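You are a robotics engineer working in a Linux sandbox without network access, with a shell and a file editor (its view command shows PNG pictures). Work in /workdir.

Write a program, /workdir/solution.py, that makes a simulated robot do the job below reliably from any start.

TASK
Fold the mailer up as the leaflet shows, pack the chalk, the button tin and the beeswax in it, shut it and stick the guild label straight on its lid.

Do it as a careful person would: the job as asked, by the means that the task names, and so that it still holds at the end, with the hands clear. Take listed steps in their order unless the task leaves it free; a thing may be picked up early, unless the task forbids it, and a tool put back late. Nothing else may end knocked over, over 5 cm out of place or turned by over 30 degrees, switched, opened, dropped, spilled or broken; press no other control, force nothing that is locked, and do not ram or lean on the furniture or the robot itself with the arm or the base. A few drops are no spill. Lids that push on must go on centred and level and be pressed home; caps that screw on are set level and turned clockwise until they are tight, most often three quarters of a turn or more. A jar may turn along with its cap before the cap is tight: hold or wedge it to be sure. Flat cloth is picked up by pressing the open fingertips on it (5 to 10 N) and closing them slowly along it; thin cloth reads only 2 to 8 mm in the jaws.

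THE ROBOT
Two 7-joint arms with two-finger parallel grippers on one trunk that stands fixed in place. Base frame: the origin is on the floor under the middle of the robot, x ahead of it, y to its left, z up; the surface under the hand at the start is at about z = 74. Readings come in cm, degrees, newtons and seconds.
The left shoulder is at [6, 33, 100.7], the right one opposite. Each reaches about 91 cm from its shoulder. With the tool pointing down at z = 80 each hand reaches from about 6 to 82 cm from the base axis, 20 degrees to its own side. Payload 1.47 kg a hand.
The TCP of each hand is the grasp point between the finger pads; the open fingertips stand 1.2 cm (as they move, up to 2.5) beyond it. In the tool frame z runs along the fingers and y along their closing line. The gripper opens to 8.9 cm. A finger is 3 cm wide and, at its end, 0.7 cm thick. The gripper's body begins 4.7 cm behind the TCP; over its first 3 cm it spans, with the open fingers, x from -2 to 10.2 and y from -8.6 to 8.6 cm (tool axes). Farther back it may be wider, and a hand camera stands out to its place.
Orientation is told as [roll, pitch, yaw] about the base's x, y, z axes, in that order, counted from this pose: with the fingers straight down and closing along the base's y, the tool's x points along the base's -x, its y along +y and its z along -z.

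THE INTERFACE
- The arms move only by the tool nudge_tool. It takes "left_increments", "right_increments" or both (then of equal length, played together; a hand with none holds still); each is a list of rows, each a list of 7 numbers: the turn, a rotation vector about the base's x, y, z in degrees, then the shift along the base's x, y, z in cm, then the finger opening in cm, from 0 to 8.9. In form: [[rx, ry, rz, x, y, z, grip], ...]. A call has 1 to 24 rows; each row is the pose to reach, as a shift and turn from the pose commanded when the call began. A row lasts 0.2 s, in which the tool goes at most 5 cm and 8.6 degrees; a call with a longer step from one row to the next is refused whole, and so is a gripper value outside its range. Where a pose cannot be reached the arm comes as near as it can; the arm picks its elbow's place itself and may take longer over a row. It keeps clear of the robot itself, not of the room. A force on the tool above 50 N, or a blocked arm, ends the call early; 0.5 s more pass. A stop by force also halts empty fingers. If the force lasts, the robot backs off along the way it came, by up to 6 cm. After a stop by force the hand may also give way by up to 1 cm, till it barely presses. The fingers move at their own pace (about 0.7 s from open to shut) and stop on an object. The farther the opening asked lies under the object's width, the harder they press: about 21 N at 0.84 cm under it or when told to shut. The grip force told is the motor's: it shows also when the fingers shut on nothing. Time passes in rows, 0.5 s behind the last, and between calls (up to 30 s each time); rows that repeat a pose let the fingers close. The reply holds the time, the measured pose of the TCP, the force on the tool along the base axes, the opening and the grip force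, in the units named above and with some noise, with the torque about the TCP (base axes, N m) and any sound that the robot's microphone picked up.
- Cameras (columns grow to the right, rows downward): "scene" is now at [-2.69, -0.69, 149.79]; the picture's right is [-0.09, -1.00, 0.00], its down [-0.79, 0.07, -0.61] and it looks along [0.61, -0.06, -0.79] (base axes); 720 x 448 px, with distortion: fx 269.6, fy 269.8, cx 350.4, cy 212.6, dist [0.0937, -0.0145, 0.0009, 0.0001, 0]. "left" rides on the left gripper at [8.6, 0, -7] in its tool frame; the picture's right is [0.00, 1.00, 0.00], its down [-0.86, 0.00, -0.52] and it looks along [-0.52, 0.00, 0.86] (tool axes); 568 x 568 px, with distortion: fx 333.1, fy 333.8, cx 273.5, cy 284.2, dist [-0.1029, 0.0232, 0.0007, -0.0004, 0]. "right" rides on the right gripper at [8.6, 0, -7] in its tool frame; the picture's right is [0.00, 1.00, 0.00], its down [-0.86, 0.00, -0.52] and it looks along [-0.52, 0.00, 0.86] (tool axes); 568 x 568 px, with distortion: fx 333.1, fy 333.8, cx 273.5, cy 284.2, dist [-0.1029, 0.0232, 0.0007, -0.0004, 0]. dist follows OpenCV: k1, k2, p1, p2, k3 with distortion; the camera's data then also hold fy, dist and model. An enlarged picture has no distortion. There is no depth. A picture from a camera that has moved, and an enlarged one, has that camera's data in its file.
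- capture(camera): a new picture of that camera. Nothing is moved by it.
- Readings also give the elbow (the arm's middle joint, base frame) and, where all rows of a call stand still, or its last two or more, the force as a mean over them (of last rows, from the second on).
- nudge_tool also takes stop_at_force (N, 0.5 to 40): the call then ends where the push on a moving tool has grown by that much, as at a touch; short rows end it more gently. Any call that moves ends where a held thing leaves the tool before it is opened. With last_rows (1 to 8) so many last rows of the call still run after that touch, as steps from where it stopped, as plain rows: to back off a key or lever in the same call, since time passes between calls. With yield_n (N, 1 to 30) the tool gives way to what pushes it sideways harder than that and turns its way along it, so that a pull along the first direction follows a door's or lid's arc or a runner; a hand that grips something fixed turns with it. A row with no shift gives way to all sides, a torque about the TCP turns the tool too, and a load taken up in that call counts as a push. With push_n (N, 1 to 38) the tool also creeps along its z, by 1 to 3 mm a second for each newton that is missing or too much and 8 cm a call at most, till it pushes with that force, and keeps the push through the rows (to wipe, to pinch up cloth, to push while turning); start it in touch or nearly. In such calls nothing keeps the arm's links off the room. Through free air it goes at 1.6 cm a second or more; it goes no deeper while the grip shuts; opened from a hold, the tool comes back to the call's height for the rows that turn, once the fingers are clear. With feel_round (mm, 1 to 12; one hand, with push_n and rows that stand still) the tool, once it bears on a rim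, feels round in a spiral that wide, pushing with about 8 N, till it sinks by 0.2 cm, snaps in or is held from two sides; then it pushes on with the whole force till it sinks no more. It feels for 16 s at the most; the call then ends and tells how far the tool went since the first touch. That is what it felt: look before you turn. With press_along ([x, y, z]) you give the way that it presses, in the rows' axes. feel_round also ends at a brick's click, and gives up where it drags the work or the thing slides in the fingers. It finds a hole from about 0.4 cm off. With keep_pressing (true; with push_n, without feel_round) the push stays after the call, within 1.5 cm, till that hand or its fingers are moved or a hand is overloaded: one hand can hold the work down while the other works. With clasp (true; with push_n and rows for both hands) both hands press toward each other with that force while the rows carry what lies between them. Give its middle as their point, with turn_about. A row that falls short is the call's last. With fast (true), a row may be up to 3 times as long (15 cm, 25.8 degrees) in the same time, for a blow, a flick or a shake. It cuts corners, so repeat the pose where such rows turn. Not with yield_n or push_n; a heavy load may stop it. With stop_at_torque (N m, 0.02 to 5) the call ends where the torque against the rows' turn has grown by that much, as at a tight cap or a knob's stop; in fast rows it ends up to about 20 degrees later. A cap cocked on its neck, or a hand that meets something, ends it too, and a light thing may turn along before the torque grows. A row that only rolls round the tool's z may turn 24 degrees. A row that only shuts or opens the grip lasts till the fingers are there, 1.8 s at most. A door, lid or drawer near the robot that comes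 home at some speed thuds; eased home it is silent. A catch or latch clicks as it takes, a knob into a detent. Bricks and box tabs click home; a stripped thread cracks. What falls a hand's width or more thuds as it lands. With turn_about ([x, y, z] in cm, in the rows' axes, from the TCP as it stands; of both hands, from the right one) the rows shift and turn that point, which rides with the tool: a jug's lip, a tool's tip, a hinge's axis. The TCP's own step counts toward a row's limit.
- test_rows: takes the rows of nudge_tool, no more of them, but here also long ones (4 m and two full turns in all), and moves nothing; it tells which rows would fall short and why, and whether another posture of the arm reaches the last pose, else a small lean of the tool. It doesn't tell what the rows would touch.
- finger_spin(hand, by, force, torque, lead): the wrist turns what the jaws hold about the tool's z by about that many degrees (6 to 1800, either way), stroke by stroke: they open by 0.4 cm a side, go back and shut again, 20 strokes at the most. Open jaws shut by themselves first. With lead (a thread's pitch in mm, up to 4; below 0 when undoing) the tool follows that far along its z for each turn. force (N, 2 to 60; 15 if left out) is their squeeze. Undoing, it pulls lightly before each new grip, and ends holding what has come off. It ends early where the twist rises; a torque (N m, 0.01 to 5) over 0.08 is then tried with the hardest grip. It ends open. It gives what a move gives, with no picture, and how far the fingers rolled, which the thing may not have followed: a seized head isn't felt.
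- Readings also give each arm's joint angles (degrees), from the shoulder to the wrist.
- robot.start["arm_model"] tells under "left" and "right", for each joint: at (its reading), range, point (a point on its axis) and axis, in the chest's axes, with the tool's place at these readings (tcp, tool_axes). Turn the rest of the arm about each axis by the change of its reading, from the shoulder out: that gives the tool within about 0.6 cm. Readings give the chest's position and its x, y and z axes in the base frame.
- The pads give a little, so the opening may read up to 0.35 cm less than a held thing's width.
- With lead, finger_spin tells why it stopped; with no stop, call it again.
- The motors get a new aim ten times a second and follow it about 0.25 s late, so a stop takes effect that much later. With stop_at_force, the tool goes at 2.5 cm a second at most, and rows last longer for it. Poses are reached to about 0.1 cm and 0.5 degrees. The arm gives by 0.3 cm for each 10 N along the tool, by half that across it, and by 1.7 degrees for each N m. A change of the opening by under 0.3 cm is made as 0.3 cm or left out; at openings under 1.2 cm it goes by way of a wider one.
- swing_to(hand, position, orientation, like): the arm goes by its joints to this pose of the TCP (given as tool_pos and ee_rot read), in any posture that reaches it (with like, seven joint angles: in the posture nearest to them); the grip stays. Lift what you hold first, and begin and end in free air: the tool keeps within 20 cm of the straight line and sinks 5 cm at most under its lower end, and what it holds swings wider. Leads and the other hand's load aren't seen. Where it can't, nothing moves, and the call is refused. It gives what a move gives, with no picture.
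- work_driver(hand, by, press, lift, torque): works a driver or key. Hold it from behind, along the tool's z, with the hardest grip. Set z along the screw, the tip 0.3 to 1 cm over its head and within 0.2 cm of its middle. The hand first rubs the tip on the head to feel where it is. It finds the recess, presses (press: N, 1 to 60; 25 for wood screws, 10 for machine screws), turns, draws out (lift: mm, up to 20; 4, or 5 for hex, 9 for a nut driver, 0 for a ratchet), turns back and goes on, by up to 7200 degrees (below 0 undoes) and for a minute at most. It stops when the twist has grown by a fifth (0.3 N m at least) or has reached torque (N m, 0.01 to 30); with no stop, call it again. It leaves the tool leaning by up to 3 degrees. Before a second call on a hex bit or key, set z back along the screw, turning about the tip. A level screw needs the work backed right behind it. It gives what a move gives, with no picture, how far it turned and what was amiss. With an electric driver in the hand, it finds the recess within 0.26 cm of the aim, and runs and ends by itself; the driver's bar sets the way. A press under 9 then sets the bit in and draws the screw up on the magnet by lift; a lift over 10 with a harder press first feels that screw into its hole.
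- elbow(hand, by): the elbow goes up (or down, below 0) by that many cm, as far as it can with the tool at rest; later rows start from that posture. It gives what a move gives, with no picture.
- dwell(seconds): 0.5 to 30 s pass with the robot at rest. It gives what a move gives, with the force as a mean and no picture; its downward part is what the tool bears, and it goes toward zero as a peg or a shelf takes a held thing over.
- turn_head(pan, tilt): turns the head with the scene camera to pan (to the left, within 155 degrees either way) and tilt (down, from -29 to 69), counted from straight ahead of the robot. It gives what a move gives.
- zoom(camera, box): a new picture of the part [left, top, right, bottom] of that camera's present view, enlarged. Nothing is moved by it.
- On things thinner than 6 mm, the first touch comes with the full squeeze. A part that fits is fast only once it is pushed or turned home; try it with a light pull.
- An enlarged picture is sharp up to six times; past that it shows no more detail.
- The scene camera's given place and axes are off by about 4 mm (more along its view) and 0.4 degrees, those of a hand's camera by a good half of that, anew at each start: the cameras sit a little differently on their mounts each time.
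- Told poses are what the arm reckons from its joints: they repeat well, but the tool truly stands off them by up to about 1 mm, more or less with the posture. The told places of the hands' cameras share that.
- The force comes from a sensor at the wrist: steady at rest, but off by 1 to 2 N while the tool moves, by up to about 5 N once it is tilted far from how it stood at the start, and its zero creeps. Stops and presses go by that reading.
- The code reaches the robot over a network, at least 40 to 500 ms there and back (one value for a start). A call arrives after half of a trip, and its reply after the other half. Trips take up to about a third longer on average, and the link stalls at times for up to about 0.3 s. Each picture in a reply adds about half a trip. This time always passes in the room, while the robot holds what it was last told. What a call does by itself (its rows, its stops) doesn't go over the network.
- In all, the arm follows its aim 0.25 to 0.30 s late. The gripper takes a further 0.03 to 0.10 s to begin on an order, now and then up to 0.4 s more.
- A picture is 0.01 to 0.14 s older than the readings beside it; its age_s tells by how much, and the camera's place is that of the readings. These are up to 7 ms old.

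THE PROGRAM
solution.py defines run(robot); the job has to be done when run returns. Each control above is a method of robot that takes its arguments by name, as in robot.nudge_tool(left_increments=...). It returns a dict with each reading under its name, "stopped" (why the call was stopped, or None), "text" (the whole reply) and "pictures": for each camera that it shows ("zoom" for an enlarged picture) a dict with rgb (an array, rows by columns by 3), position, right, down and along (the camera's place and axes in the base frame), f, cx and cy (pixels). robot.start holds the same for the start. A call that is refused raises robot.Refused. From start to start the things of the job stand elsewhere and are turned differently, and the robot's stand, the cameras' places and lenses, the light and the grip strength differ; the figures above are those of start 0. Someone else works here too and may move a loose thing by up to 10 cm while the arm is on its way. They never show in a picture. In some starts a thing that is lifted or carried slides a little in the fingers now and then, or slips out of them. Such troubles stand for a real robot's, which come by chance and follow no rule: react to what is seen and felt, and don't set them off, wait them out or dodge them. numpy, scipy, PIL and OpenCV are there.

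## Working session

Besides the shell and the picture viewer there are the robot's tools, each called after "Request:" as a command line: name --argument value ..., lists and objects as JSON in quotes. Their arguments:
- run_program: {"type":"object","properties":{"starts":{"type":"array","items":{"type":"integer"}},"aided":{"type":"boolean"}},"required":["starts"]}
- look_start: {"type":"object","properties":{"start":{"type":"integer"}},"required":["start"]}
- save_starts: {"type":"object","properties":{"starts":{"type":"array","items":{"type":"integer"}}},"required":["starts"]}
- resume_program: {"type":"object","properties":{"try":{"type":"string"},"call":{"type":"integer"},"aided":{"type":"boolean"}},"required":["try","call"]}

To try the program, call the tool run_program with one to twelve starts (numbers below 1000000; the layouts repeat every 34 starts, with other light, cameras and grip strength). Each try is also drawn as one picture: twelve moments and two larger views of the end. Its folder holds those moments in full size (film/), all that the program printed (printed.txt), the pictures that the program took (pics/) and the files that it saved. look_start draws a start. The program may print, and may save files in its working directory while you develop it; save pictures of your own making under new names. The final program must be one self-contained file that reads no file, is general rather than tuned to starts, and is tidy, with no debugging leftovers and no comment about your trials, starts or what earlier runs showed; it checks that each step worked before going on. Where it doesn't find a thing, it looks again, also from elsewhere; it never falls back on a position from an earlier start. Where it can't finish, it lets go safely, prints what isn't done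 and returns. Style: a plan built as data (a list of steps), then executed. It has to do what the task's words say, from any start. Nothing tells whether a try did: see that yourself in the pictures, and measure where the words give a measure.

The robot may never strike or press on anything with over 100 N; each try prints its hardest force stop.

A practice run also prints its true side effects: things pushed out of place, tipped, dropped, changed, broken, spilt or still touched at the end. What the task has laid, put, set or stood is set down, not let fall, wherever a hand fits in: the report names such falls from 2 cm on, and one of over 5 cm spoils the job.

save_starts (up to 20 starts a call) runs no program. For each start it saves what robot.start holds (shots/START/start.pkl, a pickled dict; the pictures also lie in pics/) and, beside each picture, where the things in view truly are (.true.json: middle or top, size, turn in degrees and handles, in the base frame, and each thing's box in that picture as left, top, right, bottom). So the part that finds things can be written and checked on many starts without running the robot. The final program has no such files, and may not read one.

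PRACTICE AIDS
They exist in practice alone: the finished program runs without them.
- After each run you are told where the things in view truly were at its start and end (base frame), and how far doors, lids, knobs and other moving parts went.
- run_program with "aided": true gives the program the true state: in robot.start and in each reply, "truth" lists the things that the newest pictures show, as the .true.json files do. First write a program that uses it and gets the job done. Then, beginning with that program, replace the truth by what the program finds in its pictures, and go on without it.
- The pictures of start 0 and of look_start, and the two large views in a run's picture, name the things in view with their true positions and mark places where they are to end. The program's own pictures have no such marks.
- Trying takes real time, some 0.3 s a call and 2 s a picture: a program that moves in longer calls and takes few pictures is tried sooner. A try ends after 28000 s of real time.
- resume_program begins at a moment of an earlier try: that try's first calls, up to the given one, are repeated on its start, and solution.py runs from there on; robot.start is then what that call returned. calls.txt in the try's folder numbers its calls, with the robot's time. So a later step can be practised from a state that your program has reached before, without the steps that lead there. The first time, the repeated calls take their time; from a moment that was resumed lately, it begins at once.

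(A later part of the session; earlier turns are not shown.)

Request:
run_program --starts '[174,175,176,177,178,179,180,181,182,183]' --aided false

```text
start 174: the program ran to its end; ended at 829 s after 449 calls; force stops 1, the hardest at 50 N; side effects: none; picture: runs/092_start174/film.png
truly, at the start (base frame, cm): mailer middle [56.6, 5.3, 74.1], turned -171.0 degrees; chalk middle [48.9, 28.9, 74.8], turned 46.0 degrees; mailer inside top [56.7, 4.9, 74.3], turned -171.0 degrees; button tin middle [53.9, 44.4, 74.8], turned -42.0 degrees; beeswax middle [58.8, 33.4, 74.8], turned -21.0 degrees; guild label middle [53.0, -34.1, 81.6], turned -89.0 degrees; mailer right back ear middle [46.8, -4.4, 74.1], turned to 0.0 degrees (shut 90.0, open 0.0); mailer right lid wing middle [49.0, -12.4, 74.1], turned to 0.0 degrees (shut 90.0, open 0.0); mailer right outer wall middle [44.4, 3.3, 74.1], turned to -0.0 degrees (shut 90.0, open 0.0); mailer right wall top middle [41.1, 2.8, 74.1], turned to -0.0 degrees (shut 90.0, open 0.0); mailer right inner wall middle [37.8, 2.2, 74.1], turned to -0.0 degrees (shut 90.0, open 0.0); mailer back wall middle [58.0, -2.8, 74.1], turned to -0.0 degrees (shut 90.0, open 0.0); mailer lid middle [59.3, -10.7, 74.1], turned to -0.0 degrees (shut 90.0, open 0.0); mailer right front ear middle [44.2, 11.5, 74.1], turned to -0.0 degrees (shut 90.0, open 0.0); mailer tuck flap middle [60.5, -18.3, 74.1], turned to -0.0 degrees (shut 90.0, open 0.0); mailer front wall middle [55.3, 13.4, 74.1], turned to 0.0 degrees (shut 90.0, open 0.0)
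truly, at the end (base frame, cm): mailer middle [45.6, 1.9, 74.1], turned -84.0 degrees; guild label middle [45.6, 1.0, 80.2], turned -85.0 degrees; label feeder middle [58.3, -34.0, 77.7], turned -89.0 degrees; mailer left wall top middle [44.7, 10.9, 80.2], turned to 92.8 degrees (shut 90.0, open 0.0); mailer left front ear middle [41.8, 10.6, 77.1], turned to 89.4 degrees (shut 90.0, open 0.0); mailer left outer wall middle [44.7, 11.2, 77.2], turned to 89.6 degrees (shut 90.0, open 0.0); mailer left lid wing middle [44.9, 10.1, 77.8], turned to 89.0 degrees (shut 90.0, open 0.0); mailer left inner wall middle [44.7, 10.5, 77.3], turned to 86.5 degrees (shut 90.0, open 0.0)
truly, parts that move: mailer right back ear turns from 90 (shut) to 0 (open) degrees: 0 at the start, -22.5 to 138.9 on the way, 89.5 at the end; mailer right lid wing turns from 90 (shut) to 0 (open) degrees: 0 at the start, 0 to 156.6 on the way, 89 at the end; mailer right outer wall turns from 90 (shut) to 0 (open) degrees: -0 at the start, -0.2 to 90.4 on the way, 89.5 at the end; mailer right wall top turns from 90 (shut) to 0 (open) degrees: -0 at the start, -0 to 93.9 on the way, 91.3 at the end; mailer right inner wall turns from 90 (shut) to 0 (open) degrees: -0 at the start, -0 to 118.1 on the way, 88.1 at the end; mailer back wall turns from 90 (shut) to 0 (open) degrees: -0 at the start, -0 to 146.5 on the way, 91.2 at the end; mailer lid turns from 90 (shut) to 0 (open) degrees: -0 at the start, -1.4 to 91.5 on the way, 91.5 at the end; mailer right front ear turns from 90 (shut) to 0 (open) degrees: -0 at the start, -27.9 to 142.6 on the way, 89.4 at the end
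Trouble on trying to fold the front wall up: stopped in row 5 (left hand): the force on the tool passed its limit at 50 N (the readings are from after the stop); the commanded pose is now the measured one
The mailer is folded, packed, shut and labelled.

start 175: the program ran to its end; ended at 731 s after 439 calls; force stops 0; side effects: none; picture: runs/092_start175/film.png
truly, at the start (base frame, cm): mailer middle [60.5, -4.8, 74.1], turned 125.0 degrees; chalk middle [63.7, 29.6, 74.8], turned -117.0 degrees; mailer inside top [60.1, -5.1, 74.3], turned 125.0 degrees; button tin middle [77.0, 28.0, 74.8], turned -173.0 degrees; beeswax middle [51.4, 28.7, 74.8], turned -10.0 degrees; guild label middle [58.7, -38.4, 81.6], turned -91.0 degrees; mailer right inner wall middle [49.5, 10.8, 74.1], turned to -0.0 degrees (shut 90.0, open 0.0); mailer right wall top middle [51.4, 8.1, 74.1], turned to -0.0 degrees (shut 90.0, open 0.0); mailer lid middle [47.2, -14.2, 74.1], turned to -0.0 degrees (shut 90.0, open 0.0); mailer right outer wall middle [53.3, 5.3, 74.1], turned to -0.0 degrees (shut 90.0, open 0.0); mailer right lid wing middle [41.2, -5.6, 74.1], turned to 0.0 degrees (shut 90.0, open 0.0); mailer tuck flap middle [40.9, -18.6, 74.1], turned to -0.0 degrees (shut 90.0, open 0.0); mailer right front ear middle [60.6, 9.0, 74.1], turned to -0.0 degrees (shut 90.0, open 0.0); mailer back wall middle [53.7, -9.6, 74.1], turned to -0.0 degrees (shut 90.0, open 0.0); mailer right back ear middle [47.4, -0.3, 74.1], turned to 0.0 degrees (shut 90.0, open 0.0); mailer left lid wing middle [53.2, -22.7, 74.1], turned to 0.0 degrees (shut 90.0, open 0.0)
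truly, at the end (base frame, cm): mailer middle [48.6, 0.8, 74.1], turned -91.0 degrees; guild label middle [48.5, -0.2, 80.2], turned -91.0 degrees; label feeder middle [64.0, -38.5, 77.7], turned -91.0 degrees; mailer left wall top middle [48.7, 9.8, 80.2], turned to 92.9 degrees (shut 90.0, open 0.0)
truly, parts that move: mailer right inner wall turns from 90 (shut) to 0 (open) degrees: -0 at the start, -0 to 117.1 on the way, 88.1 at the end; mailer right wall top turns from 90 (shut) to 0 (open) degrees: -0 at the start, -0 to 93.9 on the way, 91.2 at the end; mailer lid turns from 90 (shut) to 0 (open) degrees: -0 at the start, -1.4 to 91.5 on the way, 91.5 at the end; mailer right outer wall turns from 90 (shut) to 0 (open) degrees: -0 at the start, -0.1 to 90.4 on the way, 89.5 at the end; mailer right lid wing turns from 90 (shut) to 0 (open) degrees: 0 at the start, 0 to 158.7 on the way, 89.2 at the end; mailer tuck flap turns from 90 (shut) to 0 (open) degrees: -0 at the start, -0 to 117.8 on the way, 88.1 at the end; mailer right front ear turns from 90 (shut) to 0 (open) degrees: -0 at the start, -27.9 to 143.3 on the way, 89.4 at the end; mailer back wall turns from 90 (shut) to 0 (open) degrees: -0 at the start, -0 to 145.6 on the way, 91.2 at the end
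The mailer is folded, packed, shut and labelled.

start 176: the program ran to its end; ended at 730 s after 433 calls; force stops 0; side effects: none; picture: runs/092_start176/film.png
truly, at the start (base frame, cm): mailer middle [52.2, -0.5, 74.1], turned -60.0 degrees; chalk middle [85.8, 19.9, 74.8], turned -52.0 degrees; mailer inside top [52.5, -0.3, 74.3], turned -60.0 degrees; button tin middle [50.3, 28.9, 74.8], turned 21.0 degrees; beeswax middle [75.4, 37.4, 74.8], turned 156.0 degrees; guild label middle [56.3, -35.9, 81.6], turned -99.0 degrees; mailer right front ear middle [50.9, -14.3, 74.1], turned to -0.0 degrees (shut 90.0, open 0.0); mailer front wall middle [45.1, -4.6, 74.1], turned to 0.0 degrees (shut 90.0, open 0.0); mailer left inner wall middle [42.6, 16.0, 74.1], turned to -0.0 degrees (shut 90.0, open 0.0); mailer right outer wall middle [58.4, -11.2, 74.1], turned to -0.0 degrees (shut 90.0, open 0.0); mailer left wall top middle [44.3, 13.2, 74.1], turned to -0.0 degrees (shut 90.0, open 0.0); mailer right wall top middle [60.1, -14.2, 74.1], turned to -0.0 degrees (shut 90.0, open 0.0); mailer left outer wall middle [46.0, 10.2, 74.1], turned to -0.0 degrees (shut 90.0, open 0.0); mailer right inner wall middle [61.8, -17.0, 74.1], turned to -0.0 degrees (shut 90.0, open 0.0); mailer left back ear middle [53.5, 13.3, 74.1], turned to 0.0 degrees (shut 90.0, open 0.0); mailer right back ear middle [64.8, -6.2, 74.1], turned to 0.0 degrees (shut 90.0, open 0.0)
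truly, at the end (base frame, cm): mailer middle [45.7, 0.9, 74.1], turned -89.0 degrees; guild label middle [45.7, -0.3, 80.2], turned -88.0 degrees; label feeder middle [61.6, -36.7, 77.7], turned -99.0 degrees; mailer left wall top middle [45.5, 9.9, 80.2], turned to 93.1 degrees (shut 90.0, open 0.0); mailer left front ear middle [42.5, 9.8, 77.1], turned to 89.4 degrees (shut 90.0, open 0.0)
truly, parts that move: mailer right front ear turns from 90 (shut) to 0 (open) degrees: -0 at the start, -27.9 to 143.1 on the way, 89.4 at the end; mailer front wall turns from 90 (shut) to 0 (open) degrees: 0 at the start, 0 to 147 on the way, 89.3 at the end; mailer left inner wall turns from 90 (shut) to 0 (open) degrees: -0 at the start, -0 to 109.2 on the way, 86.2 at the end; mailer right outer wall turns from 90 (shut) to 0 (open) degrees: -0 at the start, -0.2 to 90.4 on the way, 89.5 at the end; mailer left wall top turns from 90 (shut) to 0 (open) degrees: -0 at the start, -0 to 99 on the way, 93.1 at the end; mailer right wall top turns from 90 (shut) to 0 (open) degrees: -0 at the start, -0 to 93.9 on the way, 91.2 at the end; mailer left outer wall turns from 90 (shut) to 0 (open) degrees: -0 at the start, -0.1 to 90.4 on the way, 89.6 at the end; mailer right inner wall turns from 90 (shut) to 0 (open) degrees: -0 at the start, -0 to 119.2 on the way, 88.2 at the end
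The mailer is folded, packed, shut and labelled.

start 177: the program ran to its end; ended at 793 s after 431 calls; force stops 0; side effects: none; picture: runs/092_start177/film.png
truly, at the start (base frame, cm): mailer middle [53.4, 4.1, 74.1], turned -105.0 degrees; chalk middle [80.2, 17.0, 74.8], turned -109.0 degrees; mailer inside top [53.8, 4.0, 74.3], turned -105.0 degrees; button tin middle [69.1, 18.5, 74.8], turned -33.0 degrees; beeswax middle [48.3, 26.1, 74.8], turned -2.0 degrees; guild label middle [63.1, -42.0, 81.6], turned -83.0 degrees; mailer right inner wall middle [48.4, -14.3, 74.1], turned to -0.0 degrees (shut 90.0, open 0.0); mailer right wall top middle [49.2, -11.1, 74.1], turned to -0.0 degrees (shut 90.0, open 0.0); mailer right outer wall middle [50.1, -7.9, 74.1], turned to -0.0 degrees (shut 90.0, open 0.0); mailer right front ear middle [42.7, -4.6, 74.1], turned to -0.0 degrees (shut 90.0, open 0.0); mailer right back ear middle [58.2, -8.9, 74.1], turned to 0.0 degrees (shut 90.0, open 0.0); mailer front wall middle [45.5, 6.3, 74.1], turned to 0.0 degrees (shut 90.0, open 0.0); mailer back wall middle [61.3, 2.0, 74.1], turned to -0.0 degrees (shut 90.0, open 0.0); mailer right lid wing middle [66.3, -10.2, 74.1], turned to 0.0 degrees (shut 90.0, open 0.0); mailer left front ear middle [48.6, 17.1, 74.1], turned to -0.0 degrees (shut 90.0, open 0.0); mailer lid middle [69.1, -0.1, 74.1], turned to -0.0 degrees (shut 90.0, open 0.0)
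truly, at the end (base frame, cm): mailer middle [45.9, 1.1, 74.1], turned -92.0 degrees; guild label middle [45.7, 0.1, 80.2], turned -93.0 degrees; mailer left wall top middle [46.3, 10.1, 80.2], turned to 92.9 degrees (shut 90.0, open 0.0); label feeder middle [68.3, -41.4, 77.7], turned -83.0 degrees; mailer left front ear middle [43.3, 10.2, 77.1], turned to 89.4 degrees (shut 90.0, open 0.0)
truly, parts that move: mailer right inner wall turns from 90 (shut) to 0 (open) degrees: -0 at the start, -0 to 117.7 on the way, 88.2 at the end; mailer right wall top turns from 90 (shut) to 0 (open) degrees: -0 at the start, -0 to 93.8 on the way, 91.1 at the end; mailer right outer wall turns from 90 (shut) to 0 (open) degrees: -0 at the start, -0.1 to 90.4 on the way, 89.5 at the end; mailer right front ear turns from 90 (shut) to 0 (open) degrees: -0 at the start, -27.9 to 145.3 on the way, 89.4 at the end; mailer right back ear turns from 90 (shut) to 0 (open) degrees: 0 at the start, -20.7 to 138.5 on the way, 89.5 at the end; mailer front wall turns from 90 (shut) to 0 (open) degrees: 0 at the start, 0 to 146.9 on the way, 89.2 at the end; mailer back wall turns from 90 (shut) to 0 (open) degrees: -0 at the start, -0 to 145.8 on the way, 91.2 at the end; mailer right lid wing turns from 90 (shut) to 0 (open) degrees: 0 at the start, 0 to 157.7 on the way, 89.5 at the end
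The mailer is folded, packed, shut and labelled.

start 178: the program ran to its end; ended at 796 s after 430 calls; force stops 0; side effects: none; picture: runs/092_start178/film.png
truly, at the start (base frame, cm): mailer middle [58.0, 6.8, 74.1], turned -128.0 degrees; chalk middle [66.2, 45.2, 74.8], turned 58.0 degrees; mailer inside top [58.3, 6.5, 74.3], turned -128.0 degrees; button tin middle [73.5, 35.1, 74.8], turned 160.0 degrees; beeswax middle [52.1, 27.6, 74.8], turned -158.0 degrees; guild label middle [63.5, -26.7, 81.6], turned -126.0 degrees; mailer right inner wall middle [46.3, -8.3, 74.1], turned to -0.0 degrees (shut 90.0, open 0.0); mailer right wall top middle [48.3, -5.7, 74.1], turned to -0.0 degrees (shut 90.0, open 0.0); mailer right front ear middle [44.7, 2.9, 74.1], turned to -0.0 degrees (shut 90.0, open 0.0); mailer right outer wall middle [50.4, -3.0, 74.1], turned to -0.0 degrees (shut 90.0, open 0.0); mailer right back ear middle [57.4, -7.0, 74.1], turned to 0.0 degrees (shut 90.0, open 0.0); mailer front wall middle [51.5, 11.8, 74.1], turned to 0.0 degrees (shut 90.0, open 0.0); mailer right lid wing middle [64.4, -11.4, 74.1], turned to 0.0 degrees (shut 90.0, open 0.0); mailer back wall middle [64.5, 1.7, 74.1], turned to -0.0 degrees (shut 90.0, open 0.0)
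truly, at the end (base frame, cm): mailer middle [45.3, 0.0, 74.1], turned -85.0 degrees; guild label middle [44.9, -1.3, 80.2], turned -83.0 degrees; mailer left wall top middle [44.5, 8.9, 80.2], turned to 93.0 degrees (shut 90.0, open 0.0); mailer right wall top middle [46.1, -9.0, 80.2], turned to 90.8 degrees (shut 90.0, open 0.0)
truly, parts that move: mailer right inner wall turns from 90 (shut) to 0 (open) degrees: -0 at the start, -0 to 119.8 on the way, 88.5 at the end; mailer right wall top turns from 90 (shut) to 0 (open) degrees: -0 at the start, -0 to 93.8 on the way, 90.8 at the end; mailer right front ear turns from 90 (shut) to 0 (open) degrees: -0 at the start, -27.9 to 146.5 on the way, 89.4 at the end; mailer right outer wall turns from 90 (shut) to 0 (open) degrees: -0 at the start, -0.1 to 90.4 on the way, 89.5 at the end; mailer right back ear turns from 90 (shut) to 0 (open) degrees: 0 at the start, -21.2 to 139.7 on the way, 89.5 at the end; mailer front wall turns from 90 (shut) to 0 (open) degrees: 0 at the start, 0 to 147.1 on the way, 89.2 at the end; mailer right lid wing turns from 90 (shut) to 0 (open) degrees: 0 at the start, 0 to 159 on the way, 90.4 at the end; mailer back wall turns from 90 (shut) to 0 (open) degrees: -0 at the start, -0 to 146 on the way, 91.2 at the end
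The mailer is folded, packed, shut and labelled.

start 179: the program ran to its end; ended at 883 s after 422 calls; force stops 0; side effects: none; picture: runs/092_start179/film.png
truly, at the start (base frame, cm): mailer middle [58.3, 2.2, 74.1], turned 43.0 degrees; chalk middle [66.0, 33.8, 74.8], turned -136.0 degrees; mailer inside top [58.0, 2.5, 74.3], turned 43.0 degrees; button tin middle [70.4, 26.2, 74.8], turned 88.0 degrees; beeswax middle [80.5, 30.9, 74.8], turned -25.0 degrees; guild label middle [71.5, -33.6, 81.6], turned -107.0 degrees; mailer left inner wall middle [44.2, -10.7, 74.1], turned to -0.0 degrees (shut 90.0, open 0.0); mailer left wall top middle [46.6, -8.5, 74.1], turned to -0.0 degrees (shut 90.0, open 0.0); mailer left outer wall middle [49.1, -6.2, 74.1], turned to -0.0 degrees (shut 90.0, open 0.0); mailer left front ear middle [55.4, -11.3, 74.1], turned to -0.0 degrees (shut 90.0, open 0.0); mailer left back ear middle [44.5, 0.6, 74.1], turned to 0.0 degrees (shut 90.0, open 0.0); mailer tuck flap middle [42.1, 19.8, 74.1], turned to -0.0 degrees (shut 90.0, open 0.0); mailer lid middle [47.3, 14.2, 74.1], turned to -0.0 degrees (shut 90.0, open 0.0); mailer left lid wing middle [39.6, 7.1, 74.1], turned to 0.0 degrees (shut 90.0, open 0.0); mailer right lid wing middle [55.0, 21.2, 74.1], turned to 0.0 degrees (shut 90.0, open 0.0); mailer front wall middle [63.8, -3.8, 74.1], turned to 0.0 degrees (shut 90.0, open 0.0)
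truly, at the end (base frame, cm): mailer middle [49.0, 1.1, 74.1], turned -87.0 degrees; guild label middle [49.0, 0.2, 80.2], turned -86.0 degrees; mailer left wall top middle [48.5, 10.1, 80.2], turned to 92.7 degrees (shut 90.0, open 0.0)
truly, parts that move: mailer left inner wall turns from 90 (shut) to 0 (open) degrees: -0 at the start, -0 to 109 on the way, 86.6 at the end; mailer left wall top turns from 90 (shut) to 0 (open) degrees: -0 at the start, -0 to 98.6 on the way, 92.7 at the end; mailer left outer wall turns from 90 (shut) to 0 (open) degrees: -0 at the start, -0 to 90.4 on the way, 89.6 at the end; mailer left front ear turns from 90 (shut) to 0 (open) degrees: -0 at the start, -28 to 152.2 on the way, 89.4 at the end; mailer left back ear turns from 90 (shut) to 0 (open) degrees: 0 at the start, -20.7 to 149.4 on the way, 89.5 at the end; mailer tuck flap turns from 90 (shut) to 0 (open) degrees: -0 at the start, -0 to 116.7 on the way, 88.1 at the end; mailer lid turns from 90 (shut) to 0 (open) degrees: -0 at the start, -1.4 to 91.5 on the way, 91.5 at the end; mailer left lid wing turns from 90 (shut) to 0 (open) degrees: 0 at the start, 0 to 159.5 on the way, 90.8 at the end
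The mailer is folded, packed, shut and labelled.

start 180: the program ran to its end; ended at 906 s after 513 calls; force stops 0; side effects: none; picture: runs/092_start180/film.png
truly, at the start (base frame, cm): mailer middle [60.6, -6.2, 74.1], turned 8.0 degrees; chalk middle [73.2, 29.6, 74.8], turned 137.0 degrees; mailer inside top [60.6, -5.8, 74.3], turned 8.0 degrees; button tin middle [46.8, 30.7, 74.8], turned -63.0 degrees; beeswax middle [46.6, 21.9, 74.8], turned -3.0 degrees; guild label middle [54.2, -42.4, 81.6], turned -87.0 degrees; mailer left front ear middle [50.6, -15.7, 74.1], turned to -0.0 degrees (shut 90.0, open 0.0); mailer left inner wall middle [41.7, -8.8, 74.1], turned to -0.0 degrees (shut 90.0, open 0.0); mailer left wall top middle [45.0, -8.3, 74.1], turned to -0.0 degrees (shut 90.0, open 0.0); mailer left outer wall middle [48.3, -7.9, 74.1], turned to -0.0 degrees (shut 90.0, open 0.0); mailer left back ear middle [48.4, 0.3, 74.1], turned to 0.0 degrees (shut 90.0, open 0.0); mailer front wall middle [61.7, -14.3, 74.1], turned to 0.0 degrees (shut 90.0, open 0.0); mailer left lid wing middle [48.1, 8.5, 74.1], turned to 0.0 degrees (shut 90.0, open 0.0); mailer back wall middle [59.5, 2.0, 74.1], turned to -0.0 degrees (shut 90.0, open 0.0); mailer tuck flap middle [57.4, 17.5, 74.1], turned to -0.0 degrees (shut 90.0, open 0.0); mailer lid middle [58.4, 9.9, 74.1], turned to -0.0 degrees (shut 90.0, open 0.0)
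truly, at the end (base frame, cm): mailer middle [45.5, 1.2, 74.1], turned -92.0 degrees; guild label middle [45.0, 0.3, 80.2], turned -92.0 degrees; label feeder middle [59.4, -42.2, 77.7], turned -86.0 degrees; mailer left wall top middle [45.7, 10.2, 80.2], turned to 92.2 degrees (shut 90.0, open 0.0); mailer left front ear middle [42.8, 10.3, 77.1], turned to 89.4 degrees (shut 90.0, open 0.0); mailer left outer wall middle [45.7, 10.6, 77.2], turned to 89.6 degrees (shut 90.0, open 0.0)
truly, parts that move: mailer left front ear turns from 90 (shut) to 0 (open) degrees: -0 at the start, -27.9 to 154.1 on the way, 89.4 at the end; mailer left inner wall turns from 90 (shut) to 0 (open) degrees: -0 at the start, -0 to 109.3 on the way, 87.1 at the end; mailer left wall top turns from 90 (shut) to 0 (open) degrees: -0 at the start, -0 to 98.6 on the way, 92.2 at the end; mailer left outer wall turns from 90 (shut) to 0 (open) degrees: -0 at the start, -0 to 90.4 on the way, 89.6 at the end; mailer left back ear turns from 90 (shut) to 0 (open) degrees: 0 at the start, -21 to 147.6 on the way, 89.5 at the end; mailer front wall turns from 90 (shut) to 0 (open) degrees: 0 at the start, 0 to 147 on the way, 89.2 at the end; mailer left lid wing turns from 90 (shut) to 0 (open) degrees: 0 at the start, 0 to 160.6 on the way, 90.4 at the end; mailer back wall turns from 90 (shut) to 0 (open) degrees: -0 at the start, -0 to 145.9 on the way, 91.2 at the end
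The mailer is folded, packed, shut and labelled.

start 181: the program ran to its end; ended at 764 s after 473 calls; force stops 0; side effects: none; picture: runs/092_start181/film.png
truly, at the start (base frame, cm): mailer middle [46.7, -9.6, 74.1], turned -100.0 degrees; chalk middle [78.0, -1.7, 74.8], turned 161.0 degrees; mailer inside top [47.0, -9.7, 74.3], turned -100.0 degrees; button tin middle [51.3, 22.4, 74.8], turned -158.0 degrees; beeswax middle [69.1, 18.0, 74.8], turned 22.0 degrees; guild label middle [71.0, -35.1, 81.6], turned -108.0 degrees; mailer right wall top middle [43.9, -25.2, 74.1], turned to -0.0 degrees (shut 90.0, open 0.0); mailer right inner wall middle [43.4, -28.4, 74.1], turned to -0.0 degrees (shut 90.0, open 0.0); mailer right outer wall middle [44.5, -21.8, 74.1], turned to -0.0 degrees (shut 90.0, open 0.0); mailer right back ear middle [52.7, -22.1, 74.1], turned to 0.0 degrees (shut 90.0, open 0.0); mailer right front ear middle [36.8, -19.3, 74.1], turned to -0.0 degrees (shut 90.0, open 0.0); mailer right lid wing middle [60.9, -22.7, 74.1], turned to 0.0 degrees (shut 90.0, open 0.0); mailer back wall middle [54.7, -11.0, 74.1], turned to -0.0 degrees (shut 90.0, open 0.0); mailer front wall middle [38.6, -8.2, 74.1], turned to 0.0 degrees (shut 90.0, open 0.0); mailer left inner wall middle [49.9, 9.2, 74.1], turned to -0.0 degrees (shut 90.0, open 0.0); mailer lid middle [62.7, -12.4, 74.1], turned to -0.0 degrees (shut 90.0, open 0.0)
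truly, at the end (base frame, cm): mailer middle [45.5, 0.7, 74.1], turned -85.0 degrees; guild label middle [45.6, -0.2, 80.2], turned -84.0 degrees; mailer left wall top middle [44.8, 9.7, 80.2], turned to 92.4 degrees (shut 90.0, open 0.0)
truly, parts that move: mailer right wall top turns from 90 (shut) to 0 (open) degrees: -0 at the start, -0 to 93.8 on the way, 91.1 at the end; mailer right inner wall turns from 90 (shut) to 0 (open) degrees: -0 at the start, -0 to 118.5 on the way, 88.2 at the end; mailer right outer wall turns from 90 (shut) to 0 (open) degrees: -0 at the start, -0.1 to 90.4 on the way, 89.5 at the end; mailer right back ear turns from 90 (shut) to 0 (open) degrees: 0 at the start, -20.4 to 138 on the way, 89.5 at the end; mailer right front ear turns from 90 (shut) to 0 (open) degrees: -0 at the start, -27.9 to 139.5 on the way, 89.4 at the end; mailer right lid wing turns from 90 (shut) to 0 (open) degrees: 0 at the start, 0 to 155.8 on the way, 89 at the end; mailer back wall turns from 90 (shut) to 0 (open) degrees: -0 at the start, -0 to 145.7 on the way, 91.2 at the end; mailer front wall turns from 90 (shut) to 0 (open) degrees: 0 at the start, 0 to 147 on the way, 89.2 at the end
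Trouble on trying to pack the beeswax: the beeswax has left the fingers
The mailer is folded, packed, shut and labelled.

start 182: the program ran to its end; ended at 788 s after 440 calls; force stops 0; side effects: none; picture: runs/092_start182/film.png
truly, at the start (base frame, cm): mailer middle [56.9, -1.2, 74.1], turned -97.0 degrees; chalk middle [78.1, 15.3, 74.8], turned 148.0 degrees; mailer inside top [57.3, -1.2, 74.3], turned -97.0 degrees; button tin middle [74.0, 23.1, 74.8], turned 103.0 degrees; beeswax middle [56.1, 33.0, 74.8], turned 159.0 degrees; guild label middle [60.8, -34.6, 81.6], turned -83.0 degrees; mailer right inner wall middle [54.7, -20.1, 74.1], turned to -0.0 degrees (shut 90.0, open 0.0); mailer right wall top middle [55.1, -16.8, 74.1], turned to -0.0 degrees (shut 90.0, open 0.0); mailer right outer wall middle [55.5, -13.5, 74.1], turned to -0.0 degrees (shut 90.0, open 0.0); mailer right front ear middle [47.6, -11.4, 74.1], turned to -0.0 degrees (shut 90.0, open 0.0); label feeder middle [66.0, -34.0, 77.7], turned -83.0 degrees; mailer right back ear middle [63.6, -13.3, 74.1], turned to 0.0 degrees (shut 90.0, open 0.0); mailer left inner wall middle [59.1, 17.8, 74.1], turned to -0.0 degrees (shut 90.0, open 0.0); mailer left front ear middle [50.2, 11.0, 74.1], turned to -0.0 degrees (shut 90.0, open 0.0); mailer left wall top middle [58.8, 14.5, 74.1], turned to -0.0 degrees (shut 90.0, open 0.0); mailer left outer wall middle [58.4, 11.2, 74.1], turned to -0.0 degrees (shut 90.0, open 0.0)
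truly, at the end (base frame, cm): mailer middle [48.3, 2.1, 74.1], turned -88.0 degrees; guild label middle [47.8, 1.3, 80.2], turned -88.0 degrees; mailer left wall top middle [48.0, 11.1, 80.2], turned to 92.4 degrees (shut 90.0, open 0.0); label feeder middle [66.0, -34.0, 77.7], turned -83.0 degrees; mailer left front ear middle [45.1, 11.0, 77.1], turned to 89.4 degrees (shut 90.0, open 0.0); mailer left outer wall middle [48.0, 11.5, 77.2], turned to 89.6 degrees (shut 90.0, open 0.0)
truly, parts that move: mailer right inner wall turns from 90 (shut) to 0 (open) degrees: -0 at the start, -0 to 118.9 on the way, 87.9 at the end; mailer right wall top turns from 90 (shut) to 0 (open) degrees: -0 at the start, -0 to 93.8 on the way, 91.4 at the end; mailer right outer wall turns from 90 (shut) to 0 (open) degrees: -0 at the start, -0.2 to 90.4 on the way, 89.5 at the end; mailer right front ear turns from 90 (shut) to 0 (open) degrees: -0 at the start, -27.9 to 143.6 on the way, 89.4 at the end; mailer right back ear turns from 90 (shut) to 0 (open) degrees: 0 at the start, -20.4 to 139.3 on the way, 89.5 at the end; mailer left inner wall turns from 90 (shut) to 0 (open) degrees: -0 at the start, -0 to 110.1 on the way, 86.9 at the end; mailer left front ear turns from 90 (shut) to 0 (open) degrees: -0 at the start, -27.9 to 152.8 on the way, 89.4 at the end; mailer left wall top turns from 90 (shut) to 0 (open) degrees: -0 at the start, -0 to 99.1 on the way, 92.4 at the end
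The mailer is folded, packed, shut and labelled.

start 183: the program ran to its end; ended at 860 s after 421 calls; force stops 0; side effects: none; picture: runs/092_start183/film.png
truly, at the start (base frame, cm): mailer middle [60.9, 4.7, 74.1], turned -175.0 degrees; chalk middle [71.9, 30.4, 74.8], turned 78.0 degrees; mailer inside top [60.9, 4.3, 74.3], turned -175.0 degrees; button tin middle [46.7, 29.0, 74.8], turned 171.0 degrees; beeswax middle [60.9, 27.0, 74.8], turned -159.0 degrees; guild label middle [66.6, -30.2, 81.6], turned -80.0 degrees; mailer right lid wing middle [51.8, -12.3, 74.1], turned to 0.0 degrees (shut 90.0, open 0.0); mailer right back ear middle [50.3, -4.2, 74.1], turned to 0.0 degrees (shut 90.0, open 0.0); mailer right inner wall middle [41.9, 3.1, 74.1], turned to -0.0 degrees (shut 90.0, open 0.0); mailer right wall top middle [45.1, 3.4, 74.1], turned to -0.0 degrees (shut 90.0, open 0.0); mailer right outer wall middle [48.5, 3.7, 74.1], turned to -0.0 degrees (shut 90.0, open 0.0); mailer lid middle [62.2, -11.5, 74.1], turned to -0.0 degrees (shut 90.0, open 0.0); mailer back wall middle [61.5, -3.5, 74.1], turned to -0.0 degrees (shut 90.0, open 0.0); mailer tuck flap middle [62.9, -19.1, 74.1], turned to -0.0 degrees (shut 90.0, open 0.0); mailer right front ear middle [49.0, 11.8, 74.1], turned to -0.0 degrees (shut 90.0, open 0.0); mailer left lid wing middle [72.6, -10.6, 74.1], turned to 0.0 degrees (shut 90.0, open 0.0)
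truly, at the end (base frame, cm): mailer middle [46.0, 0.8, 74.1], turned -85.0 degrees; guild label middle [46.4, -0.3, 80.2], turned -84.0 degrees; mailer left wall top middle [45.3, 9.8, 80.2], turned to 93.1 degrees (shut 90.0, open 0.0)
truly, parts that move: mailer right lid wing turns from 90 (shut) to 0 (open) degrees: 0 at the start, 0 to 159.6 on the way, 91.1 at the end; mailer right back ear turns from 90 (shut) to 0 (open) degrees: 0 at the start, -21.9 to 136.7 on the way, 89.5 at the end; mailer right inner wall turns from 90 (shut) to 0 (open) degrees: -0 at the start, -0 to 112.9 on the way, 87 at the end; mailer right wall top turns from 90 (shut) to 0 (open) degrees: -0 at the start, -0 to 94.6 on the way, 92.4 at the end; mailer right outer wall turns from 90 (shut) to 0 (open) degrees: -0 at the start, -0.1 to 90.4 on the way, 89.6 at the end; mailer lid turns from 90 (shut) to 0 (open) degrees: -0 at the start, -1.4 to 91.5 on the way, 91.5 at the end; mailer back wall turns from 90 (shut) to 0 (open) degrees: -0 at the start, -0 to 146.2 on the way, 91.2 at the end; mailer tuck flap turns from 90 (shut) to 0 (open) degrees: -0 at the start, -0 to 115.8 on the way, 88.1 at the end
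The mailer is folded, packed, shut and labelled.
```

```bash
cd /workdir && cat dev/verify && dev/verify 092; md5sum solution.py; wc -l solution.py; ls -la /tmp/s.png
```

```text
#!/usr/bin/env python3
"verify RUN: for each start, the last close-up of the open box and the last close-up of all"
import sys,glob,json; sys.path.insert(0,'/workdir')
import numpy as np, cv2
tiles=[]
for d in sorted(glob.glob(f'/workdir/runs/{sys.argv[1]}_*')):
    zs=sorted(glob.glob(d+'/pics/*_zoom.png')); last=zs[-1]
    def blue(p):
        h=cv2.cvtColor(cv2.imread(p),cv2.COLOR_BGR2HSV); return ((h[...,0]>95)&(h[...,0]<125)&(h[...,1]>90)).mean()
    inside=[p for p in zs[-24:] if blue(p)>0.006]
    t=[]
    for p in (inside[-1] if inside else last,last):
        im=cv2.imread(p); h,w=im.shape[:2]
        if p!=last: im=im[:int(h*.8),int(w*.15):int(w*.85)]
        t.append(cv2.resize(im,(260,200)))
    t=np.hstack(t); cv2.putText(t,d[-3:],(4,20),0,0.7,(0,255,255),2); tiles.append(t)
while len(tiles)%3: tiles.append(0*tiles[0])
cv2.imwrite('/tmp/s.png',np.vstack([np.hstack(tiles[i:i+3]) for i in range(0,len(tiles),3)]))
643726edf962c6e988b8e8ab9ebb60e3  solution.py
1936 solution.py
-rw-r--r-- 1 agent agent 1674016 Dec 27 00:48 /tmp/s.png
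```

View /tmp/s.png

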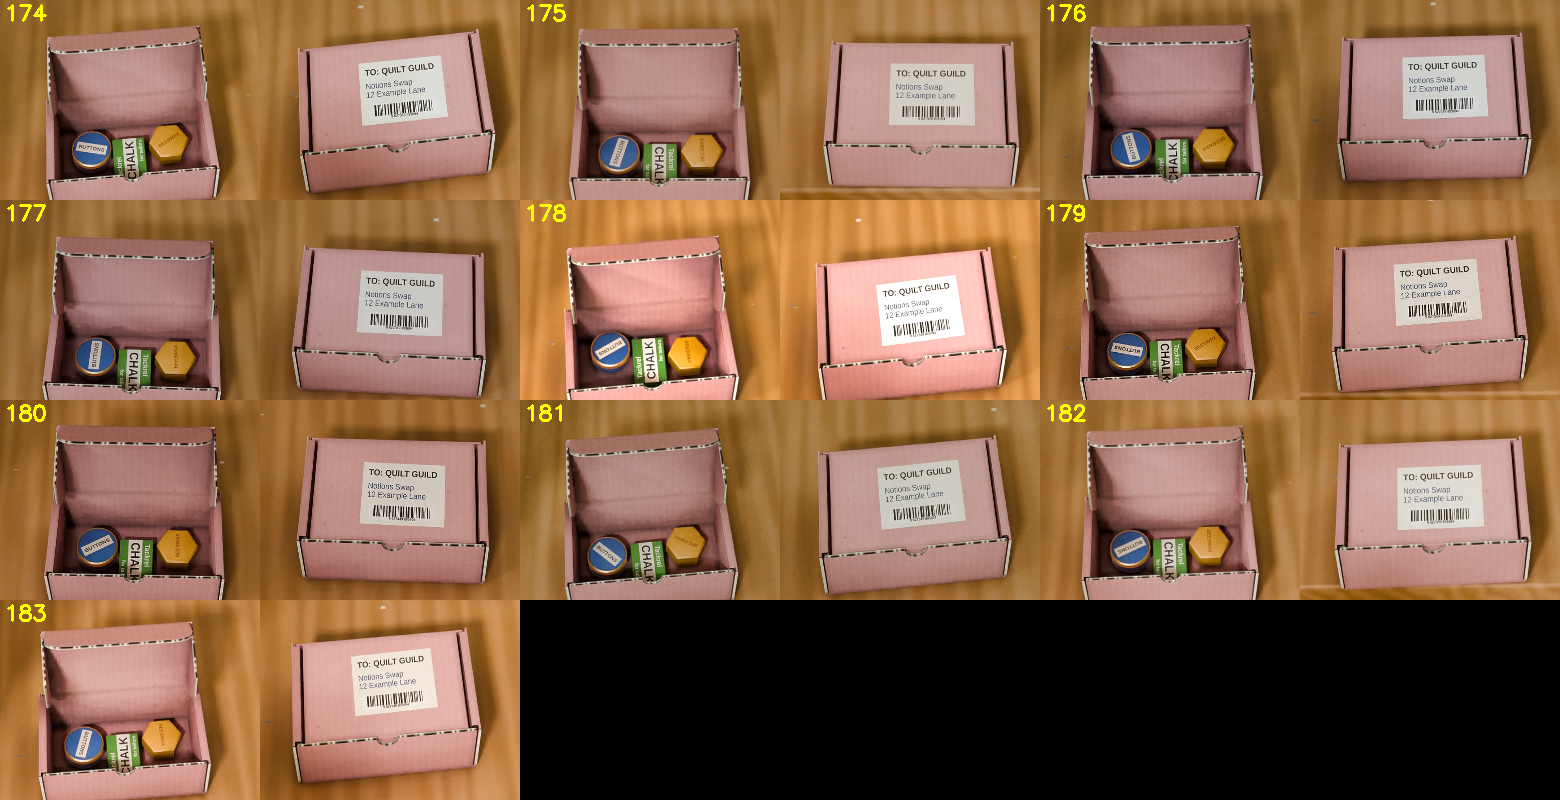

